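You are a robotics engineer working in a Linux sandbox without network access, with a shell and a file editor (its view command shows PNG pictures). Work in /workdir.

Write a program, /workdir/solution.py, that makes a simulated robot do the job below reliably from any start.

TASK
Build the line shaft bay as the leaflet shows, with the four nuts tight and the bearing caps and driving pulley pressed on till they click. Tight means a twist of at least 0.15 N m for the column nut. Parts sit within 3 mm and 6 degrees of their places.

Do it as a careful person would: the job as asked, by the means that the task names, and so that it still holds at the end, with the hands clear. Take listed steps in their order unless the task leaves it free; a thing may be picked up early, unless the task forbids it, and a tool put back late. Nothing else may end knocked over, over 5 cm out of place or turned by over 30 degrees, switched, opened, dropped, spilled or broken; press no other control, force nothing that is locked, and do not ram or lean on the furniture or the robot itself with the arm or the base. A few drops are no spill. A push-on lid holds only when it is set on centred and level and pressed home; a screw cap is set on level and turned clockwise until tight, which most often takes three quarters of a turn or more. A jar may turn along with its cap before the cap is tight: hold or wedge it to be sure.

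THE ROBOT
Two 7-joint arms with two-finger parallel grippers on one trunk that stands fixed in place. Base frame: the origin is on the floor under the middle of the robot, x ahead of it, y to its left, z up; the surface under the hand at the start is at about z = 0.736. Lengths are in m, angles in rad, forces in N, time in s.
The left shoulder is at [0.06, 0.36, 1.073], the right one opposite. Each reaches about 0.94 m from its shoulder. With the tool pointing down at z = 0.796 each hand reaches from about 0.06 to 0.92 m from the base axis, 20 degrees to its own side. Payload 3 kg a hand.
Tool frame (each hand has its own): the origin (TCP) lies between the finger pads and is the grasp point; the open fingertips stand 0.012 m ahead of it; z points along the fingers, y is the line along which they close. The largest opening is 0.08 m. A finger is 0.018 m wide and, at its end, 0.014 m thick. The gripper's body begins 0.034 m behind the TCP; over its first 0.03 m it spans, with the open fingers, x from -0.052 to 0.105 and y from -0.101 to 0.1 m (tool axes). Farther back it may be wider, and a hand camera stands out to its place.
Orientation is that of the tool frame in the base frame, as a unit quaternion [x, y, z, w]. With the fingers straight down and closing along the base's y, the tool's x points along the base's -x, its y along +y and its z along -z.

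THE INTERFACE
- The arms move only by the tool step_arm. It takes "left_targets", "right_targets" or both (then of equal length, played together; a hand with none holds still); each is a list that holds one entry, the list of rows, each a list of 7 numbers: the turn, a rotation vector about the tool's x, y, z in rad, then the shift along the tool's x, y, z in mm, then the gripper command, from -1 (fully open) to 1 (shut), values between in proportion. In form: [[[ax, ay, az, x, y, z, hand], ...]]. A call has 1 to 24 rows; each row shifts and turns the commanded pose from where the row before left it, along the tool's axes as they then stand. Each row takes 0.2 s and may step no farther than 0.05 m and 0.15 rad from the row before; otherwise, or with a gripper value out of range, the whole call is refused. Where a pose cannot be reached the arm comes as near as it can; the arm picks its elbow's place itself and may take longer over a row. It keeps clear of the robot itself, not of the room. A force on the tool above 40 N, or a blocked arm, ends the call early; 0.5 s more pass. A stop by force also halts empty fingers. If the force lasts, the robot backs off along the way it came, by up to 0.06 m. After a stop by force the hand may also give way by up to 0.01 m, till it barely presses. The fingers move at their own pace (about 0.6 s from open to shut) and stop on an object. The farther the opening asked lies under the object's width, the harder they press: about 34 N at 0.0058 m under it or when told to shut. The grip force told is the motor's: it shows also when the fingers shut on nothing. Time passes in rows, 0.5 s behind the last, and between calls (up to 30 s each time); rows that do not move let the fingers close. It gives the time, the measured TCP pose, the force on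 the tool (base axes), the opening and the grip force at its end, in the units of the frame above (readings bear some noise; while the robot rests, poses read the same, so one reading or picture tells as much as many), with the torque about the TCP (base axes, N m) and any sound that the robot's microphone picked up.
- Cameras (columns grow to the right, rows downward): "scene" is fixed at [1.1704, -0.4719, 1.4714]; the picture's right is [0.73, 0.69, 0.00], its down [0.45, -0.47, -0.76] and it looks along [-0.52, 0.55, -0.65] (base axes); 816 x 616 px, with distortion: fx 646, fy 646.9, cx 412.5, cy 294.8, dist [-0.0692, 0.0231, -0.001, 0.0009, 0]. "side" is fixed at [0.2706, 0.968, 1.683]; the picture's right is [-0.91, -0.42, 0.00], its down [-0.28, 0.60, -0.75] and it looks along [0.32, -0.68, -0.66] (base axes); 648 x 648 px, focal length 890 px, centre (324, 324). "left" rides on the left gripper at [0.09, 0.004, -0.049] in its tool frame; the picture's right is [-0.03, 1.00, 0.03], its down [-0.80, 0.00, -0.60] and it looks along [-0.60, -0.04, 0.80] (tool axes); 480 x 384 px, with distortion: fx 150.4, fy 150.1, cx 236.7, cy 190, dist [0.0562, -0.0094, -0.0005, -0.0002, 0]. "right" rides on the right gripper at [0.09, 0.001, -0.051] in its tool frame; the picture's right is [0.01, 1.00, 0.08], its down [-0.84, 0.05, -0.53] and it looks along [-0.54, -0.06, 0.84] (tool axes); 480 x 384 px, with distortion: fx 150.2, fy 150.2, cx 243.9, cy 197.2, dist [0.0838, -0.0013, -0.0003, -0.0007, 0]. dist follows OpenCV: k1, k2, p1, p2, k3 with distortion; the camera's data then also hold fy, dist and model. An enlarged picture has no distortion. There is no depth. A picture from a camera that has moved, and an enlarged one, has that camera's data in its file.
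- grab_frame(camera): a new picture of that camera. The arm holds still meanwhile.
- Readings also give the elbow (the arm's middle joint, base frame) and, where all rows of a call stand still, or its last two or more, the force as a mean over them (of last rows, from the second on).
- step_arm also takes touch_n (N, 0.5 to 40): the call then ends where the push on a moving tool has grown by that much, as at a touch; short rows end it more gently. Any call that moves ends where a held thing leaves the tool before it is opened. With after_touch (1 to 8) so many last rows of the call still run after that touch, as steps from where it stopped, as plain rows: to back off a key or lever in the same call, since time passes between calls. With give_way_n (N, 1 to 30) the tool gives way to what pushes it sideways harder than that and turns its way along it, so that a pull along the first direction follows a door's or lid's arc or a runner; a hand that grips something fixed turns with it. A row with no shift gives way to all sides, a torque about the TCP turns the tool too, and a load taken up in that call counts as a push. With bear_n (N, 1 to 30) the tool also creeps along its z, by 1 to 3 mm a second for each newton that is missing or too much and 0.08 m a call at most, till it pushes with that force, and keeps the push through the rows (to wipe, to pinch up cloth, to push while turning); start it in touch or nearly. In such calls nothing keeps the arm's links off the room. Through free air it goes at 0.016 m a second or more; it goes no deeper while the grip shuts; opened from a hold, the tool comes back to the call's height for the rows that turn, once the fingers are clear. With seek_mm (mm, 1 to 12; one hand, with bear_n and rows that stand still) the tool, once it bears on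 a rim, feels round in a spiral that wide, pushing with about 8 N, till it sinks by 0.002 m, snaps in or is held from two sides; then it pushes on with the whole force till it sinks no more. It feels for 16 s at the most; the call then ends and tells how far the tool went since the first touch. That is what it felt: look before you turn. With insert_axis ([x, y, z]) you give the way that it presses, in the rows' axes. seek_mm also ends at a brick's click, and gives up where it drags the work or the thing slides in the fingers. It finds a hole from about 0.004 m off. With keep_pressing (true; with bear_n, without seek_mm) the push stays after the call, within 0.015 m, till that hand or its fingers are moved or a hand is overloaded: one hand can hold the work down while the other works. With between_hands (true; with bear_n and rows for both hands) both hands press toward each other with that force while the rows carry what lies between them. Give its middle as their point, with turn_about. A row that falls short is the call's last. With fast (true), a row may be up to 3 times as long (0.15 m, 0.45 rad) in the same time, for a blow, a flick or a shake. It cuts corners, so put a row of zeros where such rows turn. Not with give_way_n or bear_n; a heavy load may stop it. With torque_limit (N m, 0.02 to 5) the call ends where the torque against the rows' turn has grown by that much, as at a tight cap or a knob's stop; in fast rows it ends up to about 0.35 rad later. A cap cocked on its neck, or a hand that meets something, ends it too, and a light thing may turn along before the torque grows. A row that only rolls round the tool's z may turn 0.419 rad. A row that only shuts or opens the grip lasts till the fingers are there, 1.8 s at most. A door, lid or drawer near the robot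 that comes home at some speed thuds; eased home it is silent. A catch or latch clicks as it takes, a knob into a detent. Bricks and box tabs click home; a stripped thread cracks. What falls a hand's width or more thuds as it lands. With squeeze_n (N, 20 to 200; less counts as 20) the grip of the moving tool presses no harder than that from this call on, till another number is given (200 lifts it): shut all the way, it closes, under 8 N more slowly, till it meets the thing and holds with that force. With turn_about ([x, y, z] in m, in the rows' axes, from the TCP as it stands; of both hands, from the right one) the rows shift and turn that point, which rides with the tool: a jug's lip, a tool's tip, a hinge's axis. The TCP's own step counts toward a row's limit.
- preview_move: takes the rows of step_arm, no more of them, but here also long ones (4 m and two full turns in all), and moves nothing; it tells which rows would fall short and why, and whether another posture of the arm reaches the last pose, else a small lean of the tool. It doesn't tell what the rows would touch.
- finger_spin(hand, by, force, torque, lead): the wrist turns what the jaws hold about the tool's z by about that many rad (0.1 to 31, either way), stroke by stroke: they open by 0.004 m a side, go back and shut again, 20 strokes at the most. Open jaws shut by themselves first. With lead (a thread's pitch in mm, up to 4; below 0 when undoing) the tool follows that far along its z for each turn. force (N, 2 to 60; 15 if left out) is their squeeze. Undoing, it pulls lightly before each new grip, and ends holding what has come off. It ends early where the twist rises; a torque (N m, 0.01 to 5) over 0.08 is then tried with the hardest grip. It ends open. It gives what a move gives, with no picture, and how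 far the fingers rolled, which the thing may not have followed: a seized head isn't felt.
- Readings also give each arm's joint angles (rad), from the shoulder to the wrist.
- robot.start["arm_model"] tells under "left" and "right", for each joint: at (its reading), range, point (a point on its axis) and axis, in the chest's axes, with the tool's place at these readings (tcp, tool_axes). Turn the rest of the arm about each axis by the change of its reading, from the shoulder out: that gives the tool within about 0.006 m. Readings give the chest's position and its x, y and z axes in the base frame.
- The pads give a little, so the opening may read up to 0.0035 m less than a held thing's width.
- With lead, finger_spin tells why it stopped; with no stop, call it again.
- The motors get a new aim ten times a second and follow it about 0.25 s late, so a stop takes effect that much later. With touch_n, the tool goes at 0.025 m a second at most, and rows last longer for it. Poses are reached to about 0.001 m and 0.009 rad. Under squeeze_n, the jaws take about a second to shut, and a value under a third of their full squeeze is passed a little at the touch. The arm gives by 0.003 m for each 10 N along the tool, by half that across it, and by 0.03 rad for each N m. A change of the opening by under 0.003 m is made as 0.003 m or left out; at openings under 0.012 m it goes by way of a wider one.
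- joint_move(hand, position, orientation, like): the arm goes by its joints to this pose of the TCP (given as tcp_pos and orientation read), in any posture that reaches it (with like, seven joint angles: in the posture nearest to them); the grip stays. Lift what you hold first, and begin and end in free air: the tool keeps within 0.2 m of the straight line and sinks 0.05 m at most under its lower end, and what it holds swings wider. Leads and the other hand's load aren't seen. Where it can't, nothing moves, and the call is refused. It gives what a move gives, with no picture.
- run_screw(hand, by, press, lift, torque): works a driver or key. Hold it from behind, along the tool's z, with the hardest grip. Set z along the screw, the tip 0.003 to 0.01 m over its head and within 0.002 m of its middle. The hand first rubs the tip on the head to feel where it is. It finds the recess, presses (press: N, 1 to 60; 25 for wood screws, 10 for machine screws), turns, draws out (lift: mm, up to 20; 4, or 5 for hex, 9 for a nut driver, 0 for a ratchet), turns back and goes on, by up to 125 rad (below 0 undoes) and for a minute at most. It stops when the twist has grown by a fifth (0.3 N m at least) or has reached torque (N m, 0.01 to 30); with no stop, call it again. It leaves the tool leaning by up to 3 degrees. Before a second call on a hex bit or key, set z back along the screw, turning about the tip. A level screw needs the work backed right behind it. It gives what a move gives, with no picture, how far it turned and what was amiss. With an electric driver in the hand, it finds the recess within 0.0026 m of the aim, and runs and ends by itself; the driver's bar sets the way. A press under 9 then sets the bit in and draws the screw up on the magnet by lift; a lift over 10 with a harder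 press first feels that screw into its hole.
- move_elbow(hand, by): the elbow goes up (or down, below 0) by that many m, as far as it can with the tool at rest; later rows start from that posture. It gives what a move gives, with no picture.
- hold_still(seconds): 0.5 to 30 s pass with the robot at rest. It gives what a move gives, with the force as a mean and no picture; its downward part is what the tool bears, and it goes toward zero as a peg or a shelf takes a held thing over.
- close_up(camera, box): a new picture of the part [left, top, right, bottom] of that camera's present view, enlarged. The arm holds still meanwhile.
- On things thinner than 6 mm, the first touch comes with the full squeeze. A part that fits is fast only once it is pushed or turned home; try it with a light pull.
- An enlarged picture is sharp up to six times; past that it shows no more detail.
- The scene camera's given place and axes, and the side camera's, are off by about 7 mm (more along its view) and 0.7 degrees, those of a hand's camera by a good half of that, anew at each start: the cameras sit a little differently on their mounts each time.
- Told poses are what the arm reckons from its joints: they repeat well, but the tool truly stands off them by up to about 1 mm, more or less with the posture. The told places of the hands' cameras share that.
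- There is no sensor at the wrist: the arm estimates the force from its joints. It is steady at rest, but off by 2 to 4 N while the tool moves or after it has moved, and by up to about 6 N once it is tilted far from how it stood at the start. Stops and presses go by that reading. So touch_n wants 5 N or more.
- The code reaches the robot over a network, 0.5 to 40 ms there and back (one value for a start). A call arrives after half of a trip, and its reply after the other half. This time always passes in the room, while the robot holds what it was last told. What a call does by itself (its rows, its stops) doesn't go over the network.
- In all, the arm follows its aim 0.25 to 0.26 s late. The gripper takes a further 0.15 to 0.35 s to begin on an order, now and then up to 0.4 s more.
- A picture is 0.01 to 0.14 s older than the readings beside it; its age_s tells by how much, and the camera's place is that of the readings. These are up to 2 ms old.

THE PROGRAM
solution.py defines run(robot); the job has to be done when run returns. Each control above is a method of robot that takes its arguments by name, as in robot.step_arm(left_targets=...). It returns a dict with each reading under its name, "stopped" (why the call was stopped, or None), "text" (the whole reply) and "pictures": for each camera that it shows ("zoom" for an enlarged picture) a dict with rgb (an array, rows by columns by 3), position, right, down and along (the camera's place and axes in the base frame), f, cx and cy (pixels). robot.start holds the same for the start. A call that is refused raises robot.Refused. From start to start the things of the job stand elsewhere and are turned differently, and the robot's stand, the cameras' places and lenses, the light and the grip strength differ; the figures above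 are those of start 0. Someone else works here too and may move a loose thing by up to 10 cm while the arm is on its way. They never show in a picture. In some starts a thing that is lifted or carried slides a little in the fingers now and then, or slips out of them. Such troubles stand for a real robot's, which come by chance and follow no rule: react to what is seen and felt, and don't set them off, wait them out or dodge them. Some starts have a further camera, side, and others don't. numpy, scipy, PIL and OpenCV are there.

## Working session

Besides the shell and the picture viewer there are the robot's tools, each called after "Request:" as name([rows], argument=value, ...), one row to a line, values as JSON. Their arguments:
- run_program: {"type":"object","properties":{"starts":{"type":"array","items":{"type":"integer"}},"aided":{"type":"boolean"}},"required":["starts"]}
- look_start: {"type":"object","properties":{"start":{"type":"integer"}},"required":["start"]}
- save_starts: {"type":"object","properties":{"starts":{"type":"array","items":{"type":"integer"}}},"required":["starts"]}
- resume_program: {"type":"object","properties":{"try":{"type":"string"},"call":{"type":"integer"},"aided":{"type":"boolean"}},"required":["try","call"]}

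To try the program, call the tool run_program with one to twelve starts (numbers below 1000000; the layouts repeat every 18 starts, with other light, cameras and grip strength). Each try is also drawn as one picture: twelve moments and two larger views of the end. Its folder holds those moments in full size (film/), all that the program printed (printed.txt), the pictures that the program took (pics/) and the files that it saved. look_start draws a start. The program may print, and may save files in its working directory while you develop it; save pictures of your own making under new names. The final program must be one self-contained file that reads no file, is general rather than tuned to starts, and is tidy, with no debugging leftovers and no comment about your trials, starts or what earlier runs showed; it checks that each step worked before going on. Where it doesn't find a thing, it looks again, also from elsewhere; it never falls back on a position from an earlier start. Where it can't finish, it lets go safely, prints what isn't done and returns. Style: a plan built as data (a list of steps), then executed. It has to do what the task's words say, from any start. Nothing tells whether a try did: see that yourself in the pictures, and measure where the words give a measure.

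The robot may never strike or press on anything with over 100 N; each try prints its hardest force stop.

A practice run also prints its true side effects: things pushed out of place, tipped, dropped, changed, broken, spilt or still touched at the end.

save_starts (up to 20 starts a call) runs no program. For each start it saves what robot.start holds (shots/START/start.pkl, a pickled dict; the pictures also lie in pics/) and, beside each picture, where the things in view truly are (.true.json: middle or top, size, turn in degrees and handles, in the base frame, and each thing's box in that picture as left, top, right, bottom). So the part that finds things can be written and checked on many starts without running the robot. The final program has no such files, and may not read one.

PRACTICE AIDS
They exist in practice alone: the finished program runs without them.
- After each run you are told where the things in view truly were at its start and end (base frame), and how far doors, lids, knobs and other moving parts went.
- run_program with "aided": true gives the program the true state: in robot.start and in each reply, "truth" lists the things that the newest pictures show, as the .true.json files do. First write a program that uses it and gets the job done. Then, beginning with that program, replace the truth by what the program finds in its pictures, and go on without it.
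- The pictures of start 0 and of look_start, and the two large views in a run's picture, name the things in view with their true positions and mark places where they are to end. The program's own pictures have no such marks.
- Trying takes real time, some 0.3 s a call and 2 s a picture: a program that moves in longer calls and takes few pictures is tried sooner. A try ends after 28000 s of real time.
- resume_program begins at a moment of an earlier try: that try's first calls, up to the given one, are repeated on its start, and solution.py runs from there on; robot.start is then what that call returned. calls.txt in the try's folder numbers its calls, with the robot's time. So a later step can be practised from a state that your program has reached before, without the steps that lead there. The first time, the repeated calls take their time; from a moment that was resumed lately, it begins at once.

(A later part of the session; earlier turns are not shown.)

```bash
cd /workdir && cat src/80* && cat src/60*
```

```text
# ---------------------------------------------------------------- the plan

FRAMES = {"left": -FRAME_X, "right": FRAME_X}
CORNERS = {f"{row} {side}": (x, y) for row, y in (("far", STUD_Y), ("near", -STUD_Y)) for side, x in FRAMES.items()}

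# Each step: its name, what is done, and to which kind of part at which seat in the floor's frame.
PLAN = [
    ("finding the parts", Builder.survey),
    ("making room", Builder.make_room),
    *[(f"{name} column", Builder.place, KINDS["column"], shift(x, y, DECK_Z)) for name, (x, y) in CORNERS.items()],
    *[(f"{name} girder", Builder.place, KINDS["girder"], shift(x, 0, CAPITAL_Z)) for name, x in FRAMES.items()],
    *[(f"{name} nut", Builder.screw_on, KINDS["nut"], shift(x, y, GIRDER_TOP_Z)) for name, (x, y) in CORNERS.items()],
    *[(f"{name} bearing", Builder.place, KINDS["bearing"], shift(x, 0, GIRDER_TOP_Z)) for name, x in FRAMES.items()],
    ("line shaft", Builder.place, KINDS["shaft"], SHAFT_SEAT),
    *[(f"{name} cap", Builder.snap_on, KINDS["cap"], shift(x, 0, CHEEK_Z)) for name, x in FRAMES.items()],
    ("driving pulley", Builder.press_on, KINDS["pulley"], SHAFT_SEAT @ shift(PULLEY_X)),
]
ATTEMPTS, BLOCKED_ATTEMPTS = 10, 3


def attempt(name, action, recover):
    """Try an action till it works, a few times at the most; returns whether it did."""
    troubles = []
    while len(troubles) < ATTEMPTS and sum(isinstance(trouble, Blocked) for trouble in troubles) < BLOCKED_ATTEMPTS:
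        try:
            if troubles:
                recover()
            action()
            return True
        except Trouble as trouble:
            troubles.append(trouble)
            print(f"{name}: {trouble}")
    return False


def execute(builder, plan):
    """Work through the plan as far as it goes; returns the names of the steps that are left."""
    for index, (name, action, *arguments) in enumerate(plan):
        if not attempt(name, lambda: action(builder, *arguments), builder.recover):
            return [step[0] for step in plan[index:]]
    return []


def run(robot):
    builder = Builder(robot)
    left = execute(builder, PLAN)
    attempt("clearing the hands", builder.withdraw, builder.let_go)
    print(f"Not done: {', '.join(left)}." if left else "The line shaft bay is built.")
# ---------------------------------------------------------------- getting about and finding things

# Where the left hand looks from, as x, y and lean; the right one mirrors that.
STANDS = ((640, 130, -20), (640, 430, -20), (820, 280, 5), (560, 280, -20), (800, 40, 10), (540, 60, -20), (560, 540, -20),
          (800, 500, 5), (720, 280, -20), (840, 170, 10), (680, 0, -20), (840, 390, 10))
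SURE, LIKELY = 0.55, 0.4    # shares of a shape's edges that have to be met: to find it, and to confirm it
SIGHT = 340.0               # how far from under a camera things are looked for


class Surveyor:
    """Moves the hands through free air and finds out where things are."""

    def __init__(self, robot):
        self.rig = Rig(robot)
        self.arms = self.rig.arms
        self.bench = Bench(self.arms)
        self.last_seen, self.floor_moved, self.visits = None, False, Counter()

    def rest(self, arm):
        """Bring an arm out of the way and into its usual posture."""
        home = hand_pose((620, arm.sign * 560, self.bench.table + 310), 0)
        if distance(arm.pose, home) > 15:
            self.go(arm, home)
        if arm.contorted and not arm.held:
            arm.straighten()

    def travel(self, arm, goal):
        """Bring a hand to a pose in free air, with the other one out of the way unless it is busy."""
        other = self.arms[arm is self.arms[0]]
        if not other.busy:
            self.rest(other)
        if arm.contorted and not arm.held:
            self.rest(arm)
        self.go(arm, goal)

    def go(self, arm, goal):
        for leg in self.bench.route(arm, goal):
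            if len(leg) > 1 or distance(arm.pose, leg[0]) > 1.5 or angle_between(arm.pose, leg[0]) > 1:
                arm.glide(*leg)
                arm.expect(leg[-1], 35)

    def stands(self, near=None):
        """Bring the hands, one after the other, to places from which they look over the table.

        Near the pose of a lost thing, those come first that look that way and have served least for it so far.
        """
        def drawback(stand):
            return distance(poses[stand] @ shift(z=260), shift(z=150) @ near) + 80 * self.visits[stand]

        poses = {(arm, x, y, height): hand_pose((x, arm.sign * y, self.bench.table + height), 0, lean)
                 for height in (300, 240) for x, y, lean in STANDS for arm in self.arms}
        for stand in poses if near is None else sorted(poses, key=drawback):
            arm = stand[0]
            self.visits[stand] += near is not None
            self.travel(arm, poses[stand])
            if not arm.held and arm.opening != OPEN:
                arm.move(opening=OPEN)
            yield arm

    def hiders(self, thing):
        """The shapes near a thing that may stand in front of it."""
        return [(other.shape, other.pose) for other in self.bench.things(thing)
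                if other.kind and distance(other.pose, thing.pose) < 200]

    def survey(self):
        pad_views = [self.calibrate(arm) for arm in self.arms]
        self.find_floor(8)
        for arm, views in zip(self.arms, pad_views):
            self.measure_floor(arm, views)
        self.find_leaflet()
        self.find_parts()

    def calibrate(self, arm):
        """Find the camera's place on the hand from pictures of the finger pads, which are returned."""
        for x, y in itertools.product((640, 740, 560), (330, 630, 480)):
            self.travel(arm, hand_pose((x, arm.sign * y, self.bench.table + 240), 0, -25))
            views = []
            for opening in (OPEN, 24):
                arm.move(opening=opening)
                views += [arm.look(apply(arm.pose, slab(36, 26, -14, 18, y=side * (opening / 2 + 5)))) for side in SIDES]
            arm.move(opening=OPEN)
            if calibrate_on_pads(arm, views) > 0.7:
                arm.white = table_white(arm.look(), self.bench.table)
                return views
        raise Trouble(f"the {arm.side} camera does not show the finger pads")

    def find_floor(self, doubt):
        """Find the bay floor; the table's height may be off by doubt."""
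        bench = self.bench
        for arm in self.stands():
            view = arm.look()
            for point in patches(chart(view, colour_masks(view)["warm"], [bench.table + DECK_Z]), 190, 330):
                guess = level(*point, bench.table, -90)
                close = arm.look(apply(guess, slab(380, 330, 0, 30)))
                poses = [shift(z=z) @ guess @ turn(z=yaw) for yaw in range(-50, 51, 2) for z in {-doubt, 0, doubt}]
                finds = search(DECK, poses, [close], 24, 3)
                floor, met = max((fit(DECK, pose, [close], (4, 4, doubt, 0, 0, 2), reaches=WIDE) for pose in finds),
                                 key=lambda found: found[1])
                if met > LIKELY:
                    bench.place_floor(floor)
                    self.floor_moved = False
                    return
        raise Trouble("the bay floor is not to be seen")

    def measure_floor(self, arm, pad_views):
        """Look at the floor from three sides, for its exact place and for that of the camera."""
        bench, views = self.bench, []
        for yaw in (-70, 0, 70):
            point = bench.floor[:3, 3] + (-40, 0, 220)
            self.travel(arm, hand_pose(point, 0.6 * arm.outward(point) + yaw))
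            views.append(arm.look(apply(bench.floor, FLOOR.corners)))
        floor, met = calibrate(arm, pad_views, views, bench.floor, (8, 6) + WIDE)
        if met < LIKELY:
            raise Trouble("the bay floor could not be measured")
        bench.floor, bench.table = floor, floor[2, 3]

    def find_leaflet(self):
        """The leaflet stands behind the floor, where the hands have to keep clear of it."""
        bench = self.bench
        poses = [bench.floor @ level(-30, 220, 0, yaw) for yaw in range(-44, 45, 2)]
        for aside in (120, 30, 220):
            views = []
            for arm in self.arms[::-1]:
                self.travel(arm, hand_pose((640, bench.floor[1, 3] + arm.sign * aside, bench.table + 300), 0, 10))
                views.append(arm.look())
            pose, met = max((fit(LEAFLET, find, views, (10, 10, 0, 0, 0, 3), reaches=(8, 6) + FINE)
                             for find in search(LEAFLET, poses, views, 190, 4)), key=lambda found: found[1])
            if met > 0.45:
                bench.fixtures.append(Thing(LEAFLET, pose))
                return

    def find_parts(self):
        """Look from stand after stand till all parts are known."""
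        for arm in self.stands(self.last_seen) if self.bench.missing() else ():
            self.scan(arm)
            if not self.bench.missing():
                self.bench.top |= covered([self.bench.cloud()])
                return
        if self.bench.missing():
            raise Trouble(f"a {self.bench.missing()[0].name} is not to be seen")

    def scan(self, arm):
        """Look over the table, and then over the bay floor if a part that was lost is still missing."""
        view, bench = arm.look(), self.bench
        near = np.linalg.norm(CELLS - view.pose[:2, 3], axis=2) < SIGHT
        bench.top |= chart(view, ~colour_masks(view)["any"], [bench.table]) & near
        self.examine(view, covered([CELLS[bench.surface]]), bench.things(), 0)
        if self.last_seen is not None:
            region = grown(covered([apply(bench.floor, FLOOR.corners)]), 70)
            self.examine(view, region, bench.fixtures + bench.parts, DECK_Z)

    def examine(self, view, region, known, ledge):
        """Look closely at each patch of colour in a region, which has a ledge so high, that no known thing accounts for."""
        masks, unknown, missing = colour_masks(view), ~silhouettes(view, known), set(self.bench.missing())
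        table, lost = self.bench.table, self.last_seen is not None
        for colour, heights, shortest, longest in PATCHES + (FALLEN_PATCHES if lost else ()):
            kinds, heights = [kind for kind in KINDS.values() if colour in kind.colours], np.add(heights, table + ledge / 2)
            postures = [(kind, lie, shift(z=table) @ pose) for kind in kinds for lie in kind.lies
                        for pose in lie.postures(kind.shape, ledge) if lost or pose is kind.lies[0].pose]
            cells = chart(view, masks[colour], heights) & chart(view, unknown, heights[:1])
            for point in patches(cells & region, shortest, longest):
                if np.linalg.norm(point - view.pose[:2, 3]) < SIGHT and set(kinds) & missing:
                    self.identify(view.arm, [Thing(kind.shape, shift(*point) @ pose, kind, lie) for kind, lie, pose in postures])

    def identify(self, arm, guesses):
        """Find out which of the guessed parts fits best. One that does not lie as usual gets a second look from beside."""
        def likelihood(guess):
            hovers = 4 < lowest(guess.shape, guess.pose) - self.bench.table < 10
            return guess.met - 0.03 * guess.propped - 0.07 * hovers

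        lost, foot = self.last_seen is not None, shift(*guesses[0].middle[:2], self.bench.table)
        corners = apply(inverse(foot), np.vstack([part.surround(0) for part in guesses]))
        radius = np.linalg.norm(corners[:, :2], axis=1).max()
        span, step = 10 + radius / (3 if lost else 6), 1.2 + radius / 80
        view = arm.look(apply(foot, rod(2 * (radius + span), 0, corners[:, 2].max())))
        for part in guesses:
            self.bench.settle(part, *best_fit(part.shape, part.turnings(180, 2 * step), [view], span, part.doubt(3, 0.5, 5),
                                              self.hiders(part), step))
        part = max(guesses, key=likelihood)
        if part.met < SURE or not view.inside(view.pixels(part.cloud), -10).all():
            return
        if colour_masks(view)[part.kind.colours[-1]][silhouettes(view, [part])].mean() < part.kind.tint:
            return
        if part.propped or part.fallen:
            stand = arm.pose
            arm.glide(arm.drawn_in(shift(y=np.copysign(90, part.middle[1] - stand[1, 3])) @ stand))
            views = [view, arm.look(part.surround(15))]
            arm.glide(stand)
            for part in guesses:
                self.bench.settle(part, *fit(part.shape, part.pose, views, part.doubt(6, 0.5, 5), self.hiders(part), WIDE))
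            part = max(guesses, key=likelihood)
        self.enter(part, lost)

    def enter(self, part, lost):
        """Add a part to the bench if it fits well, and better than what was thought to lie there."""
        bench = self.bench
        rivals = [thing for thing in bench.things() if thing.shape not in (part.lie.holder, DECK) and thing.overlaps(part)
                  and (thing.passes_for(part.kind) or not lost)]
        if part.kind not in bench.missing() + [rival.kind for rival in rivals]:
            rivals.append(min((other for other in bench.parts if other.kind is part.kind), key=lambda other: other.met))
        if part.met > max([SURE] + [rival.met + 0.05 for rival in rivals]):
            bench.parts = [other for other in bench.parts if other not in rivals] + [part]
            if part.lie.holder and part.lie.holder not in [fixture.shape for fixture in bench.fixtures]:
                bench.fixtures.append(Thing(part.lie.holder, part.pose))
```

```bash
cd /workdir && cat src/40* && sed -n 1,230p src/50*
```

```text
# ---------------------------------------------------------------- the arms

OPEN, SHUT = 80.0, 0.0
DESCENT = 13.0      # the longest step down in one row, so that the arm can stop gently
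UPPER_ARM, FOREARM, WRIST_OFFSET, WRIST_RADIUS, HAND_LENGTH = 326.6, 392.8, 88.0, 50.0, 207.0


class Arm:
    """One arm with its gripper and its camera."""

    def __init__(self, rig, side):
        self.rig, self.side = rig, side
        self.sign = 1 if side == "left" else -1
        start = rig.robot.start
        self.shoulder = 1000 * (np.array(start["chest position"]) + start["arm_model"][side]["point"][0])
        self.posture = self.reading("joint angles")
        self.lens = start["pictures"][side]
        self.mount = inverse(self.pose) @ camera_pose(self.lens)
        self.camera_error = np.zeros(6)
        self.white = np.ones(3, np.float32)
        self.opening = OPEN
        self.settled, self.busy = True, False
        self.held, self.width, self.span = None, 0.0, 0.0
        self.grasp = None       # the held part's pose in the tool frame
        self.errand = ()        # where it can be put back and where it is to go

    # readings

    def reading(self, name):
        return self.rig.readings[f"{self.side}_{name}"]

    @property
    def pose(self):
        return frame(Rotation.from_quat(self.reading("orientation")).as_matrix(), 1000 * np.array(self.reading("tcp_pos")))

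    @property
    def gap(self):
        return 1000 * self.reading("finger_gap")

    @property
    def force(self):
        return np.array(self.reading("contact_force"))

    @property
    def twist(self):
        return self.reading("moment")[2]

    @property
    def grips_part(self):
        return abs(self.gap - self.width + 1) < 3

    @property
    def contorted(self):
        """Whether the upper arm has rolled far, which takes the shoulder towards its stop."""
        return abs(self.reading("joint angles")[2]) > 1

    # reach, for one pose or a stack of them

    def to_wrist(self, pose):
        """The line from the shoulder to the wrist."""
        along = pose[..., :3, 2]
        flange = pose[..., :3, 3] - HAND_LENGTH * along - self.shoulder
        across = flange - along * (flange * along).sum(-1, keepdims=True)
        return flange - WRIST_OFFSET * across / np.linalg.norm(across, axis=-1, keepdims=True)

    def wrist_axis(self, pose):
        """Points along the wrist's hinge, whose housing stands out to the arm's inner side."""
        line = self.to_wrist(pose)
        inward = self.sign * np.cross(pose[:3, 2], line)
        return self.shoulder + line + np.outer((0, 40, 80), inward / np.linalg.norm(inward))

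    def slack(self, pose):
        """How much farther the arm could stretch."""
        return UPPER_ARM + FOREARM - np.linalg.norm(self.to_wrist(pose), axis=-1)

    def outward(self, point):
        return bearing_of(point - self.shoulder)

    def roll(self, pose):
        """The last joint's angle, about; it runs from -209 to 119 degrees."""
        return wrap(self.sign * (hand_yaw(pose) - bearing_of(self.to_wrist(pose))) + 45) - 45

    def bends(self, pose):
        """How far the tool is bent down from the line of the forearm, and how far aside."""
        x, y, z = np.moveaxis(self.to_wrist(pose), -1, 0)
        u, v, w = np.moveaxis(pose[..., :3, 2], -1, 0)
        flat, length = np.hypot(x, y), np.sqrt(x * x + y * y + z * z)
        elbow = np.arccos(np.clip((length ** 2 + FOREARM ** 2 - UPPER_ARM ** 2) / (2 * length * FOREARM), -1, 1))
        forearm = np.arctan2(-z, flat) + elbow + np.radians(12)
        down, aside = -w * np.cos(forearm) - (u * x + v * y) / flat * np.sin(forearm), (v * x - u * y) / flat
        return np.degrees(np.arcsin(np.clip([down, abs(aside)], -1, 1)))

    def reaches(self, pose, slack=6):
        (down, aside), roll = self.bends(pose), self.roll(pose)
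        return ((self.slack(pose) >= slack) & (down > -12) & (aside - 200 < roll) & (roll < 108 - aside)
                & (self.sign * pose[..., 1, 3] > -260) & (pose[..., 2, 2] < -0.24))

    def drawn_in(self, pose, slack=4):
        """The pose, brought towards the shoulder as far as is needed to reach it."""
        for _ in range(6):
            lack = slack - self.slack(pose)
            if lack < 0.05:
                break
            pose = turn(z=self.outward(pose[:3, 3])) @ shift(-lack) @ turn(z=-self.outward(pose[:3, 3])) @ pose
        return pose

    # moves

    def rows(self, poses, step):
        """Rows that lead from where the tool is through the poses; None gives a row that stands still."""
        rows, here, grip = [], self.pose, 1 - self.opening / 40
        for pose in poses:
            if pose is None:
                rows.append([0, 0, 0, 0, 0, 0, grip])
                continue
            only_rolls = np.allclose(here[:, 2:], pose[:, 2:], atol=1e-7)
            count = int(np.ceil(max(distance(here, pose) / step, (here - pose)[2, 3] / DESCENT,
                                    angle_between(here, pose) / (23 if only_rolls else 8), 0.01)))
            stops = [blend(here, pose, k / count) for k in range(count + 1)]
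            for a, b in zip(stops, stops[1:]):
                rows.append([*np.radians(turn_between(a, b)), *apply(inverse(a), b[:3, 3]), grip])
            here = pose
        return [[round(float(value), 6) for value in row] for row in rows]

    def move(self, *poses, step=40.0, opening=None, **options):
        """Set the fingers, if asked, and go straight through the poses; returns why the arm stopped early, or None."""
        if opening is not None:
            self.opening, poses = float(np.clip(opening, SHUT, OPEN)), (None, *poses)
        rows = self.rows(poses, step)
        self.settled = False
        for first in range(0, len(rows), 24):
            stopped = self.rig.call("step_arm", **{f"{self.side}_targets": [rows[first:first + 24]]}, **options)["stopped"]
            if self.held and not self.grips_part:
                raise Trouble(f"the {self.held.kind.name} slipped out of the fingers")
            if stopped:
                break
        return stopped

    def glide(self, *poses, **options):
        """A move in which nothing is to be touched."""
        stopped = self.move(*poses, **options)
        if stopped:
            raise Blocked(f"the {self.side} arm was stopped: {stopped}")

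    def bear_down(self, force, **options):
        """Press straight down with a force, however the hand leans."""
        self.move(None, None, None, bear_n=force, insert_axis=[float(value) for value in -self.pose[2, :3]], **options)

    def ease_off(self, force):
        """Take back what the arm has given under such a push."""
        self.glide(shift(z=2.5 + 0.35 * force) @ self.pose, step=5)

    def sweep(self, start, goal, via=()):
        """Poses from start to goal, by way of some points, that turn the wrist the way round that its range allows."""
        yaw = hand_yaw(start)
        swing = (self.sign * (self.roll(goal) - self.roll(start))
                 + wrap(bearing_of(self.to_wrist(goal)) - bearing_of(self.to_wrist(start))))
        first, last = turn(z=-yaw) @ start, turn(z=-yaw - swing) @ goal
        corners = np.vstack([start[:3, 3], *via, goal[:3, 3]])
        run = np.r_[0, np.linalg.norm(np.diff(corners, axis=0), axis=1).cumsum()]
        count = int(max(run[-1] / 36, (abs(swing) + angle_between(first, last)) / 7.5)) + 2
        return [self.drawn_in(frame((turn(z=yaw + swing * share) @ blend(first, last, share))[:3, :3],
                                    [np.interp(share * run[-1], run, values) for values in corners.T]))
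                for share in np.linspace(0, 1, count)]

    def expect(self, pose, within):
        if distance(self.pose, pose) > within or angle_between(self.pose, pose) > within:
            raise Trouble(f"the {self.side} arm fell short of its aim")

    def arrive(self, pose):
        """Go to a pose nearby and, unless something is in the way, take out what the joints' friction leaves over."""
        force = self.force
        self.glide(blend(self.pose, pose, 1 - 5 / max(5, distance(self.pose, pose))), pose, step=15)
        for _ in range(2):
            if np.linalg.norm((self.pose - pose)[:3, 3] * (1, 1, 0.5)) > 0.8 and np.linalg.norm(self.force - force) < 9:
                self.glide(blend(self.pose, pose, 0.7))
        self.expect(pose, 3.5)

    def straighten(self):
        """Bring the arm back to its usual posture, if there is a way."""
        with contextlib.suppress(Trouble):
            self.rig.call("joint_move", hand=self.side, position=list(self.reading("tcp_pos")),
                          orientation=list(self.reading("orientation")), like=list(self.posture))

    def settle(self):
        if not self.settled:
            self.rig.call("hold_still", seconds=0.5)
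            self.settled = True

    # pictures

    def camera_at(self, pose):
        return pose @ self.mount @ nudge(self.camera_error)

    def raw_pixels(self, points, pose):
        lens = self.lens
        local = apply(inverse(self.camera_at(pose)), points)
        local[:, 2] = np.maximum(local[:, 2], 0.4 * np.linalg.norm(local[:, :2], axis=1))
        matrix = np.array([[lens["f"], 0, lens["cx"]], [0, lens.get("fy", lens["f"]), lens["cy"]], [0, 0, 1]], float)
        bend = np.array(lens.get("dist", np.zeros(5)), float)
        return cv2.projectPoints(local[:, None], np.zeros(3), np.zeros(3), matrix, bend)[0][:, 0]

    def look(self, points=None):
        """An enlarged picture that just holds the points, or the whole view."""
        self.settle()
        size = np.array(self.lens["rgb"].shape[1::-1])
        low, high = np.zeros(2), size
        if points is not None:
            pixels = np.clip(self.raw_pixels(points, self.pose), 0, size)
            half = size / 2 * np.clip((1.1 * np.ptp(pixels, axis=0) / size).max(), 1 / 6, 1)
            centre = np.clip((pixels.min(0) + pixels.max(0)) / 2, half, size - half)
            low, high = centre - half, centre + half
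        reply = self.rig.call("close_up", camera=self.side, box=[int(round(value)) for value in (*low, *high)])
        return View(reply["pictures"]["zoom"], self)


class Rig:
    """The robot, its latest readings and the sounds heard so far."""

    def __init__(self, robot):
        self.robot, self.readings, self.sounds = robot, dict(robot.start), []
        self.arms = [Arm(self, "left"), Arm(self, "right")]

    def call(self, control, **arguments):
        try:
            reply = getattr(self.robot, control)(**arguments)
        except self.robot.Refused as refusal:
            raise Trouble(f"{control} was refused: {refusal}") from refusal
        self.readings.update(reply)
        if reply.get("heard"):
            self.sounds.append(str(reply["heard"]))
        return reply

    def close_in(self, step):
        """Shift the left hand by a short step and, at the same time, the right one against it."""
        targets = {}
        for arm in self.arms:
            arm.settled = False
            targets[f"{arm.side}_targets"] = [arm.rows([shift(*arm.sign * step) @ arm.pose], 40)]
        self.call("step_arm", **targets)

    def pinch(self, axis):
        """The force with which the hands press towards each other along an axis."""
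        return sum(-arm.sign * arm.force for arm in self.arms) @ axis / 2

    @property
    def clicked(self):
        return any("snap" in sound or "click" in sound for sound in self.sounds)


# ---------------------------------------------------------------- the parts and the bench they lie on

@dataclass
class Grip:
    """The tool's pose in a part's frame."""
    pose: np.ndarray
    width: float        # of the part between the pads
    span: float         # of what the open fingers have to pass
    cost: float
    aslant: np.ndarray = None   # of a makeshift grip: the pose before the part has squared up between the pads

    @property
    def makeshift(self):
        return self.aslant is not None

    @property
    def entry(self):
        return self.aslant if self.makeshift else self.pose


def grip_pose(tips, yaw, lean, x=0.0):
    """The tool with the lowest edge of its fingertips at a height."""
    return hand_pose((x, 0, tips + 12 * np.cos(np.radians(lean)) + 9 * np.sin(np.radians(abs(lean)))), yaw, lean)


def grips(width, tips, yaws, leans, rolls=(0,), x=0.0, back=0.0, span=0.0, cost=0.0):
    return [Grip(turn(x=roll) @ grip_pose(tips, yaw, lean, x) @ shift(z=-back), width, span or width,
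                 cost + max(0, -lean) / 2) for yaw, lean, roll in itertools.product(yaws, leans, rolls)]


def lowest(shape, pose):
    return apply(pose, np.vstack(shape.solids))[:, 2].min()


def resting(shape, axes):
    """The pose of a shape that is turned so and touches the table, with its middle over the origin."""
    pose = frame(axes[:3, :3], 0) @ shift(*-shape.middle)
    return shift(z=-lowest(shape, pose)) @ pose


@dataclass(eq=False)
class Lie:
    """A part's pose as it rests on the table, and the grips that take it from there."""
    pose: np.ndarray
    grips: list
    turns: tuple = (0,)             # the turns about the vertical at which these grips fit
    tilts: tuple = ()               # the turns about x and y that it may have when it is propped on something
    holder: Shape = None            # what it lies in
    tipped: np.ndarray = None       # if it has fallen over: the pose from which it settles on a better face

    def postures(self, shape, ledge):
        """The poses that a part may have on the table, and on a ledge of this height."""
        propped = [shift(z=lowest(shape, self.pose)) @ resting(shape, turn(*tilt) @ self.pose) for tilt in self.tilts]
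        return [self.pose] + propped + [shift(z=ledge) @ pose for pose in propped or [self.pose] if ledge]


def fallen(shape, axes, tip, holds, **more):
    """The lie of a part that has to be tipped about y by an angle, if any; the holds are grips in the table's frame."""
    pose = resting(shape, axes)
    holds = [Grip(inverse(pose) @ grip.pose, grip.width, grip.span, grip.cost) for grip in holds]
    return Lie(pose, [grip for grip in holds if gap_to(gripper_boxes(0)[4:], grip.pose, shape.cloud).min() > 5],
               tipped=resting(shape, turn(y=tip) @ axes) if tip else None, **more)


def gap_to(boxes, pose, cloud):
    """For each box in the frame of pose, how far the nearest point of the cloud is from it."""
    local = apply(inverse(pose), cloud)
    local = local[((local > boxes[:, 0::2].min(0) - 30) & (local < boxes[:, 1::2].max(0) + 30)).all(1)][:, None]
    outside = np.maximum(np.maximum(boxes[:, 0::2] - local, local - boxes[:, 1::2]), 0)
    return np.sqrt((outside ** 2).sum(2).min(0, initial=900))


def room_round(shape, pose, cloud):
    return gap_to(np.c_[shape.low, shape.high].reshape(1, 6), pose, cloud)[0]


@dataclass(eq=False)
class Kind:
    name: str
    count: int
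    shape: Shape
    period: float                   # the turn about the vertical after which it looks the same; 0 if it is round
    colours: tuple                  # the last one covers it most fully
    lies: list                      # the usual one comes first
    depth: float                    # how far it goes into its seat
    on: tuple                       # the shapes that it sits on
    joints: tuple = ((0, 0, 5),)    # where it meets them
    tint: float = 0.0               # the share of it that has to show its colour, if other things have such edges
    push: float = 12.0              # the force, in N, that seats it
    rolls: tuple = ()               # if its axis is level: the turns about it in which it may be seated

    @property
    def axis(self):
        return ALONG if self.rolls else UP

    @property
    def symmetries(self):
        return [turn(x=roll) for roll in self.rolls] or [turn(z=yaw) for yaw in np.arange(0, 360, self.period or 15)]


AROUND, SQUARE, LENGTHWISE, CROSSWISE = range(0, 360, 15), (0, 90, 180, 270), (0, 180), (90, 270)
NOTCH = 7.5     # the turn from one pose of a stroke to the next
LEANS, SLANTS, ROLLS = (0, 10, -10, 20, -20, 30, -30), (0, 20, -20, -38, -48), range(-50, 51, 10)
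ON_SIDE, ON_END = turn(y=-90), turn(y=-90) @ turn(z=90)

COLUMN_LIES = [
    Lie(shift(), grips(24, 91.5, SQUARE, LEANS + (-40,))
        + grips(6, 104, AROUND, LEANS + (40, -40, 50, -50, -60), back=6, cost=30)),
    fallen(COLUMN, turn(y=-91.4), 91.4,
           grips(16, 2, LENGTHWISE, SLANTS, x=-6, span=26) + grips(24, 2, LENGTHWISE, SLANTS, x=-36, cost=10)
           + grips(16, 7, LENGTHWISE, SLANTS, (0, 15, -15), x=22, span=26, cost=5)
           + grips(28, 2, LENGTHWISE, SLANTS, x=60, cost=20), tilts=[(0, tilt) for tilt in (-15, -5, 5, 15)])]
NUT_LIES = [
    Lie(shift(), grips(24, 2.5, AROUND, LEANS + (-40,))),
    fallen(NUT, ON_SIDE, 68, grips(24, 4, LENGTHWISE, SLANTS, x=-4) + grips(16, 4, CROSSWISE, SLANTS)),
    fallen(NUT, turn(y=180), 70, grips(24, 2, LENGTHWISE, SLANTS, x=-3), turns=AROUND)]
BEARING_LIES = [
    Lie(shift(), grips(32, 10.5, LENGTHWISE, LEANS) + grips(16, 10.5, CROSSWISE, LEANS, cost=15)),
    fallen(BEARING, ON_SIDE, 68, grips(32, 2, LENGTHWISE, SLANTS)),
    fallen(BEARING, ON_END, 68, grips(16, 12, LENGTHWISE, SLANTS))]
CAP_LIES = [
    Lie(shift(), grips(33, 2, LENGTHWISE, LEANS) + grips(16, 4.5, CROSSWISE, LEANS, cost=25)),
    fallen(CAP, ON_SIDE, 66, grips(33, 2, LENGTHWISE, SLANTS) + grips(24, 2, CROSSWISE, SLANTS[:3], cost=15)),
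    fallen(CAP, ON_END, 68, grips(16, 12, LENGTHWISE, SLANTS))]
GIRDER_LIES = [
    Lie(shift(), grips(24, 2.5, CROSSWISE, LEANS), tilts=[(9, 0)]),
    fallen(GIRDER, ON_SIDE, 70, grips(39, 2, (180,), SLANTS[-1:], x=-21) + grips(23, 2.5, CROSSWISE, LEANS),
           tilts=[(-9, 0), (9, 0)]),
    fallen(GIRDER, turn(z=90) @ turn(y=180), 112,
           grips(24, 4, (180,), (-38,), x=-64) + grips(24, 8, LENGTHWISE, LEANS), turns=LENGTHWISE)]
SHAFT_GRIPS = grips(10, -10, LENGTHWISE, LEANS[:3], LEANS, x=-11)
SHAFT_LIES = [
    Lie(shift(z=32.5), SHAFT_GRIPS, tilts=[(0, -3), (0, 3)], holder=CRADLE),
    Lie(resting(SHAFT, turn(y=3.4)), SHAFT_GRIPS, tilts=[(0, -8), (0, 5)])]
PULLEY_GRIPS = grips(52, -7, (180,), LEANS, LEANS[:3])
PULLEY_LIES = [
    Lie(shift(z=30), PULLEY_GRIPS, holder=RACK), Lie(shift(z=26), PULLEY_GRIPS),
    fallen(PULLEY, ON_SIDE, 0, grips(52, 2, (180,), (0, -10, -38, -48, -60, -75, -90, -105), x=-2), turns=AROUND,
           tilts=[(0, tilt) for tilt in (15, 30, 45, 60, 75)])]

KINDS = {kind.name: kind for kind in (
    Kind("column", 4, COLUMN, 90, ("green",), COLUMN_LIES, depth=10.5, on=(DECK,)),
    Kind("girder", 2, GIRDER, 180, ("black", "grey"), GIRDER_LIES, depth=30, on=(COLUMN,),
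         joints=((0, -STUD_Y, 10), (0, STUD_Y, 10)), tint=0.6),
    Kind("nut", 4, NUT, 0, ("warm",), NUT_LIES, depth=7, on=(COLUMN, GIRDER), joints=((0, 0, 0),)),
    Kind("bearing", 2, BEARING, 180, ("warm",), BEARING_LIES, depth=7, on=(GIRDER,), push=20),
    Kind("shaft", 1, SHAFT, 360, ("any",), SHAFT_LIES, depth=20, on=(BEARING,), rolls=ROLLS,
         joints=((-FRAME_X - SHAFT_X, 0, 0), (FRAME_X - SHAFT_X, 0, 0))),
    Kind("cap", 2, CAP, 180, ("warm",), CAP_LIES, depth=6.5, on=(BEARING,)),
    Kind("pulley", 1, PULLEY, 180, ("blue",), PULLEY_LIES, depth=18, on=(SHAFT,), joints=((0, 0, 0),), rolls=ROLLS))}

# A colour, the heights over the table at which its parts show it, and how long their patches can be.
PATCHES = (("green", (10, 50, 90), 8, 70), ("blue", (38,), 16, 90), ("black", (10,), 110, 200),
           ("grey", (10,), 125, 180), ("any", (16,), 150, 280), ("warm", (10,), 12, 70))
FALLEN_PATCHES = (("green", (16,), 60, 170), ("blue", (12,), 30, 90), ("black", (25,), 25, 130))


@dataclass(eq=False)
class Thing:
    shape: Shape
    pose: np.ndarray
    kind: Kind = None
    lie: Lie = None
    seat: np.ndarray = None     # its place in the floor's frame, once it sits there
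    met: float = 1.0            # how well its shape fitted when it was found
    keyed: bool = False         # whether it is known which way round it goes on
    barred: tuple = ()          # the tool's poses at it that the hand did not get to

    @property
    def cloud(self):
        return apply(self.pose, self.shape.cloud)

    @property
    def middle(self):
        return apply(self.pose, self.shape.middle)

    @property
    def fallen(self):
        return self.lie.tipped is not None

    @property
    def stand(self):
        """The lie in which it is set down on the bare table."""
        return self.kind.lies[1] if self.lie.holder else self.lie

    @property
    def propped(self):
        return tilt_of(self.pose @ inverse(self.lie.pose)) > 0.5

    @property
    def period(self):
        return 360 if self.fallen or self.propped else self.kind.period

    @property
    def flips(self):
        """The turns that exchange its faces, as long as they count as alike."""
        return LENGTHWISE if self.shape is PULLEY and not self.keyed else (0,)

    def turnings(self, within, step):
        """Its pose, turned about the vertical by angles between which its corners move by step."""
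        radius = np.linalg.norm((self.surround(0) - self.middle)[:, :2], axis=1).max()
        within = min(within, self.period / 2)
        count = int(within / np.degrees(step / radius) + 0.7)
        return [spun(self.pose, yaw, self.middle) for yaw in np.linspace(-within, within, 2 * count + 1)]

    def doubt(self, across, height, yaw):
        """How far its pose may be off."""
        return across, across, height + 8 * self.propped, 6 * self.propped, 6 * self.propped, yaw if self.period else 0

    def passes_for(self, kind):
        """Whether it shows the colour of this kind of part."""
        if self.kind:
            return self.kind.colours == kind.colours
        return self.shape not in (CRADLE, RACK) or "warm" in kind.colours

    def overlaps(self, other):
        return any(room_round(a.shape, a.pose, [b.middle]) < 4 for a, b in ((self, other), (other, self)))

    def surround(self, margin):
        """The corners of a box round it."""
        return apply(self.pose, box(*np.c_[self.shape.low - margin, self.shape.high + margin].ravel()))


@dataclass
class Transfer:
    """One way to bring a part from where it is to a goal."""
    cost: float
    part: Thing
    arm: Arm
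    grip: Grip
```

```bash
cd /workdir && grep -n "class Trouble" -A10 src/10* && cat sol_dev.py && cat ok.sh && cat lg.sh && ls runs 2>/dev/null | tail -3; ls | head -100; grep -n "!!" -B3 $(ls -d */055_start152)/log.txt | cut -c1-170 | head -30
```

```text
20:class Trouble(Exception):
21-    """A move or a step did not come out as it should."""
22-
23-
24-class Blocked(Trouble):
25-    """An arm has met something that was not to be in its way."""
26-
27-
28-# ---------------------------------------------------------------- poses (4 x 4 matrices)
29-
30-def frame(axes, origin):
import sys
sys.path.insert(0,'/workdir')
from dev import *
def run(robot): run_plan(robot)
for d in runs/$1_*; do echo -n "${d##*start}:$(grep -c 'heard: snap' $d/log.txt)/$(grep -c thud $d/log.txt)/$(grep -c FAILED $d/log.txt) "; done; echo
#!/bin/bash
# lg.sh run from to : compact log between call numbers
awk -v a=$2 -v b=$3 '/^#/{n=substr($1,2)+0} n>=a && n<=b' runs/$1/log.txt | sed 's/<_run[a-z_<]*//; s/<run / /; s/  */ /g; s/<fetch<place//; s/\[ /[/g; s/ \]/]/g' | cut -c1-${4:-170}
055_start151
055_start152
055_start153
__pycache__
build.py
cj.py
data
dev.py
e_.py
ed.py
hs.py
lg.sh
main.py
mo.py
montage.py
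ms.py
off.py
ok.sh
old
pd.py
pics
ps.py
runs
sheet.py
shots
slips.py
sol_dev.py
sol_drop.py
sol_topple.py
solution.py
src
st.py
start0
states
t1.py
t10.py
t11.py
t12.py
t12.sh
t13.py
t14.py
t15.py
t16.py
t17.py
t18.py
t19.py
t2.py
t20.py
t21.py
t22.py
t23.py
t23b.py
t24.py
t25.py
t25b.py
t26.py
t27.py
t28.py
t29.py
t3.py
t30.py
t31.py
t32.py
t32b.py
t33.py
t34.py
t35.py
t36.py
t37.py
t37.sh
t38.py
t39.py
t4.py
t40.py
t41.py
t42.py
t43.py
t44.py
t45.py
t46.py
t47.py
t48.py
t49.py
t5.py
t50.py
t6.py
t7.py
t8.py
t9.py
t_.py
truth.py
tw.py
v
615-#482 t736 step l screw_on<_run_module_as_main  p[840.2  64.6 903.9] F[ 0.4 -1.9  1.6] M0.27 g22.7/43 
616-#483 t740 step l screw_on<_run_module_as_main  p[839.6  65.5 903.2] F[ 2.1  0.8 -0.5] M0.12 g32.5/0 
617-#484 t743 step l screw_on<_run_module_as_main  p[844.8  66.  909.7] F[17.5  0.5 10.5] M-0.08 g19.2/34 
618:!! far right nut: the nut is not on its stud
--
853-#763 t1173 hold r look<scan<find_parts  p[ 559.9 -539.8 1041.5] F[ 0.4 -0.5  1.8] M-0.03 g80.1/0 
854-#765 t1175 step r go<travel<stands  p[ 560.  -539.8  982.8] F[-0.5 -0.4  1.5] M0.00 g80.1/0 J[-0.6  0.2  0.3  1.9 -0.2  1.3 -0.2]
855-#766 t1176 hold r look<scan<find_parts  p[ 560.1 -539.9  982.8] F[-0.4 -0.5  1.3] M-0.01 g80.1/0 
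856:!! far right nut: a nut is not to be seen
--
1133-#1061 t1644 hold r look<scan<find_parts  p[ 559.5 -540.  1042. ] F[-0.5 -0.7  1.1] M-0.04 g80.1/0 
1134-#1063 t1647 step r go<travel<stands  p[ 560.1 -539.7  982.7] F[-0.2 -0.7  1.3] M0.00 g80.1/0 J[-0.7  0.3  0.4  1.9 -0.2  1.3 -0.2]
1135-#1064 t1648 hold r look<scan<find_parts  p[ 559.8 -539.8  982.7] F[-0.2 -0.7  1.4] M0.02 g80.1/0 
1136:!! far right nut: a nut is not to be seen
--
1414-#1376 t2147 hold r look<scan<find_parts  p[ 560.3 -539.5 1042.2] F[-0.5 -0.1  0.9] M-0.23 g80.1/0 
1415-#1378 t2149 step r go<travel<stands  p[ 560.3 -539.7  983. ] F[-0.5 -0.6  2.7] M-0.07 g80.1/0 J[-0.8  0.3  0.5  1.9 -0.2  1.3 -0.2]
1416-#1379 t2150 hold r look<scan<find_parts  p[ 560.2 -539.9  983.1] F[-0.6 -0.6  2.8] M-0.05 g80.1/0 
1417:!! far right nut: a nut is not to be seen
--
1697-#1694 t2645 hold r look<scan<find_parts  p[ 560.2 -539.7 1042.7] F[ 0.5 -1.6  0.7] M-0.13 g80.1/0 
1698-#1696 t2648 step r go<travel<stands  p[ 560.5 -540.5  982.1] F[-0.9  0.2  0.5] M0.02 g80.1/0 J[-0.9  0.3  0.7  1.9 -0.3  1.3 -0.1]
1699-#1697 t2649 hold r look<scan<find_parts  p[ 560.4 -540.5  982.3] F[-0.8  0.1  0.1] M0.02 g80.1/0 
1700:!! far right nut: a nut is not to be seen
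--
1984-#1998 t3141 hold r look<scan<find_parts  p[ 559.1 -539.6 1041.7] F[-0.5 -0.4  0.5] M-0.14 g80.1/0 
1985-#2000 t3144 step r go<travel<stands  p[ 559.5 -540.7  982.7] F[-0.7  0.4  1. ] M0.02 g80.1/0 J[-1.   0.3  0.8  1.9 -0.3  1.3 -0.1]
1986-#2001 t3145 hold r look<scan<find_parts  p[ 559.5 -540.6  982.6] F[-0.7  0.5  1. ] M0.02 g80.1/0 
1987:!! far right nut: a nut is not to be seen
--
```

```bash
cd /workdir && ./lg.sh 055_start152 425 490 150 | grep -v "^fit" | tail -62; grep -n "def stroke" -A28 src/50*
```

```text
#430 t563 step l screw_on p[840.9 65.3 904.4] F[-0.7 -2.8 -0.4] M0.05 g23.1/43 
#431 t566 step l screw_on p[840.1 66.3 905.3] F[2.1 0.2 -1.1] M0.06 g32.9/0 
#432 t570 step l screw_on p[839.9 63.9 904.3] F[-0.6 0.7 3.8] M-0.09 g23.1/43 
#433 t573 step l screw_on p[841. 65.8 902.7] F[2.2 0.4 -2.5] M0.13 g32.9/0 
#434 t576 step l screw_on p[840.1 64.6 903.5] F[1.8 -0.5 -2.5] M0.01 g23.1/44 
#435 t580 step l screw_on p[839.8 66. 905.] F[2.4 2.7 0.] M0.00 g32.9/0 
#436 t583 step l screw_on p[839.8 64.6 904.7] F[1.3 -1.1 2.6] M-0.12 g23.1/44 
#437 t586 step l screw_on p[841. 66.3 903.8] F[3.1 0.4 1.] M0.10 g32.9/0 
#438 t590 step l screw_on p[839.2 64.5 903.1] F[0.4 -0.7 0.8] M0.04 g22.7/43 
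#439 t593 step l screw_on p[840.4 65.3 903.5] F[2. -0.8 -0.3] M0.05 g32.9/0 
#440 t596 step l screw_on p[840.2 65.2 903.6] F[-1.7 -1.3 -1.4] M-0.08 g23.1/43 
#441 t600 step l screw_on p[839.9 65.6 905.1] F[3.9 0.1 -0.4] M0.17 g33.3/0 
#442 t603 step l screw_on p[840.3 64.9 904.4] F[1.4 -2.5 1.6] M0.08 g22.7/43 
#443 t606 step l screw_on p[840. 66.1 903.4] F[1.5 1.8 -1.] M0.00 g32.9/0 
#444 t610 step l screw_on p[840.4 64.9 903.1] F[-0.4 -1.3 -0.5] M-0.01 g23.1/43 
#445 t613 step l screw_on p[839.5 65. 904.1] F[2.2 2.2 1.9] M0.09 g33.3/0 
#446 t617 step l screw_on p[840.5 64.8 904.] F[1.8 -2.3 0.1] M-0.10 g22.7/43 
#447 t620 step l screw_on p[840.5 65.6 904.5] F[2.9 1.3 -0.5] M-0.14 g32.5/0 
#448 t623 step l screw_on p[839.8 65.2 904.1] F[1.5 -1.6 2.] M-0.13 g23.1/43 
#449 t626 step l screw_on p[839.9 65.9 904.2] F[1.3 1.1 0.] M0.08 g33.3/0 
#450 t630 step l screw_on p[840.3 64.4 903.8] F[-2.7 -0.6 3.3] M-0.01 g22.7/43 
#451 t633 step l screw_on p[840.3 66.2 903.8] F[2.9 1.2 1.] M0.06 g32.5/0 
#452 t636 step l screw_on p[840.2 64.4 903.2] F[1.6 0.5 -1.3] M-0.08 g23.1/43 
#453 t640 step l screw_on p[840.3 64.6 903.5] F[3.1 2.8 -1.3] M0.08 g33.3/0 
#454 t643 step l screw_on p[839.6 66.1 904.4] F[1.1 -1.6 -2.2] M0.03 g22.7/43 
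#455 t646 step l screw_on p[840.9 65.4 905.1] F[1.6 1.3 -0.1] M-0.04 g32.5/0 
#456 t650 step l screw_on p[839.5 64.6 905.3] F[2.9 -1.8 2.3] M0.00 g23.1/43 
#457 t653 step l screw_on p[840.8 66.3 902.2] F[0. 0. -1.] M-0.02 g32.9/0 
#458 t656 step l screw_on p[839.9 64.2 903.8] F[1.7 -1.3 -3.] M0.07 g22.7/43 
#459 t660 step l screw_on p[840.8 66.1 905.6] F[1.5 1.7 -0.4] M0.05 g32.5/0 
#460 t663 step l screw_on p[839.1 64.6 904.1] F[2.3 1.1 2.8] M-0.14 g23.1/43 
#461 t666 step l screw_on p[840.8 66.3 902.7] F[2.2 0.1 0.] M0.05 g33.3/0 
#462 t670 step l screw_on p[840.4 64. 903.1] F[1.3 -1.9 1.9] M-0.05 g22.7/43 
#463 t673 step l screw_on p[839.7 65.4 904.8] F[2. 1.8 1.] M0.13 g32.5/0 
#464 t677 step l screw_on p[839.6 64.9 904.5] F[-0.2 -1.5 0.1] M-0.12 g23.1/43 
#465 t680 step l screw_on p[840.8 66.4 904.2] F[2.2 0.6 -0.3] M-0.03 g33.3/0 
#466 t683 step l screw_on p[840.2 64.3 903.2] F[1.8 -1.5 -0.7] M-0.11 g22.7/43 
#467 t687 step l screw_on p[840.5 65.6 904.3] F[1. 0.6 0.8] M0.04 g32.5/0 
#468 t690 step l screw_on p[839.7 65.4 904.] F[1.4 0.9 0.4] M0.01 g23.1/43 
#469 t693 step l screw_on p[840. 65.1 904.2] F[2.8 2.5 -0.4] M0.07 g33.3/0 
#470 t697 step l screw_on p[839.9 65.3 903.9] F[0.1 -1.6 2.] M-0.10 g22.7/43 
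#471 t700 step l screw_on p[840.7 64.9 903.3] F[0.4 3.1 -1.4] M-0.06 g32.5/0 
#472 t704 step l screw_on p[840.1 65.6 903.6] F[-1.2 -0.9 -0.3] M0.01 g23.1/43 
#473 t707 step l screw_on p[840.2 65.7 904.3] F[2.5 0.2 -1.] M0.06 g33.3/0 
#474 t710 step l screw_on p[840.1 64.4 904.6] F[0.3 0.4 -0.5] M0.01 g22.7/43 
#475 t713 step l screw_on p[840. 65.6 904.6] F[0.7 1.2 0.4] M-0.13 g32.5/0 
#476 t716 step l screw_on p[839.9 65.2 904.3] F[1.2 -2.3 2.3] M-0.06 g23.1/43 
#477 t720 step l screw_on p[840.7 65.8 903.7] F[2.7 1.7 -0.4] M-0.02 g33.3/0 
#478 t723 step l screw_on p[839.5 64.5 903.2] F[-0.8 -2.5 0.4] M0.07 g22.7/43 
#479 t726 step l screw_on p[841. 65.7 904.3] F[1.2 1.1 -1.2] M0.10 g32.5/0 
#480 t730 step l screw_on p[840. 64.5 904.] F[0.7 -1.2 3.1] M0.07 g23.1/43 
#481 t733 step l screw_on p[840.2 66.3 904.] F[2.4 2.6 -1.3] M-0.08 g32.9/0 
#482 t736 step l screw_on p[840.2 64.6 903.9] F[0.4 -1.9 1.6] M0.27 g22.7/43 
#483 t740 step l screw_on p[839.6 65.5 903.2] F[2.1 0.8 -0.5] M0.12 g32.5/0 
#484 t743 step l screw_on p[844.8 66. 909.7] F[17.5 0.5 10.5] M-0.08 g19.2/34 
!! far right nut: the nut is not on its stud
#485 t746 step l let_go<recover p[840.8 65.2 944.3] F[-0.7 -0.2 0.1] M-0.10 g26.9/0 
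#486 t748 step l go<travel<stands p[840.4 65.5 1041.9] F[1. 0.2 -2.1] M-0.07 g26.9/0 J[-0.1 0.8 0.6 1.2 -0.5 0.7 -3.1]
#487 t753 step l go<travel<stands p[777.3 60.9 1042.7] F[0.1 0.4 0.7] M-0.05 g26.9/0 J[0.3 1. 0.2 0.7 -0.2 1.6 -0.6]
#488 t756 step l go<travel<stands p[800.4 39. 1043.] F[-0.2 1.2 -0.2] M0.07 g26.9/0 J[0.4 0.9 0. 0.9 -0.1 1.2 0.5]
#489 t757 step l stands<find_parts<recover p[800.3 38.9 1043.2] F[-0.9 1.3 -0.5] M0.08 g79.8/0 
#490 t758 hold l look<scan<find_parts p[800.3 38.9 1043.1] F[-0.9 1.3 -0.6] M0.08 g79.8/0 
509:    def stroke(self, nut, seat, opening):
510-        """The arm and the poses, round the nut's seat, of the longest clockwise stroke that a hand can make."""
511-        cloud, strokes = self.cloud(nut), []
512-        for arm, lean in itertools.product(self.arms, (0, 10, -20, -30, -40)):
513-            rolls = np.arange(-196, 108, NOTCH)[::-arm.sign]
514-            poses = [grip_pose(6, arm.outward(seat[:3, 3]) + arm.sign * roll, lean) for roll in rolls]
515-            for free, run in itertools.groupby(poses, lambda pose: arm.reaches(seat @ pose, 9)
516-                                               and self.hand_clear(arm, seat @ pose, opening, cloud)):
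517-                run = list(run)
518-                if free and len(run) > 5:
519-                    slack = min(arm.slack(seat @ pose) for pose in run)
520-                    strokes.append((NOTCH * len(run) / (3 if lean else 1) - abs(lean) / 3 + min(slack, 100) / 10, arm, run))
521-        if not strokes:
522-            raise Trouble("no hand can get round the nut")
523-        return max(strokes, key=lambda stroke: stroke[0])[1:]
524-
525-    def detour(self, arm, start, goal):
526-        """The poses of a level way that carries a part round the bay floor rather than over it."""
527-        def cost(poses):
528-            points = np.array(poses)[:, :3, 3]
529-            over = (abs(apply(inverse(self.floor), points)[:, :2]) < FLOOR.high[:2] + 25).all(1)
530-            return np.linalg.norm(np.diff(points, axis=0), axis=1) @ (1 + 5 * (over | ~arm.reaches(np.array(poses), 0)))[1:]
531-
532-        (x, y, z), (side, front) = apply(inverse(self.floor), goal[:3, 3]), FLOOR.high[:2] + 50
533-        ring = apply(self.floor, [(-side, y, z), (-side, -front, z), (x, -front, z), (side, -front, z), (side, y, z)])
534-        vias = [()] + [ring[a:b][::order] for a, b in itertools.combinations(range(6), 2) for order in SIDES]
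535-        return min((arm.sweep(start, goal, via) for via in vias), key=cost)
536-
537-    def route(self, arm, goal):
```

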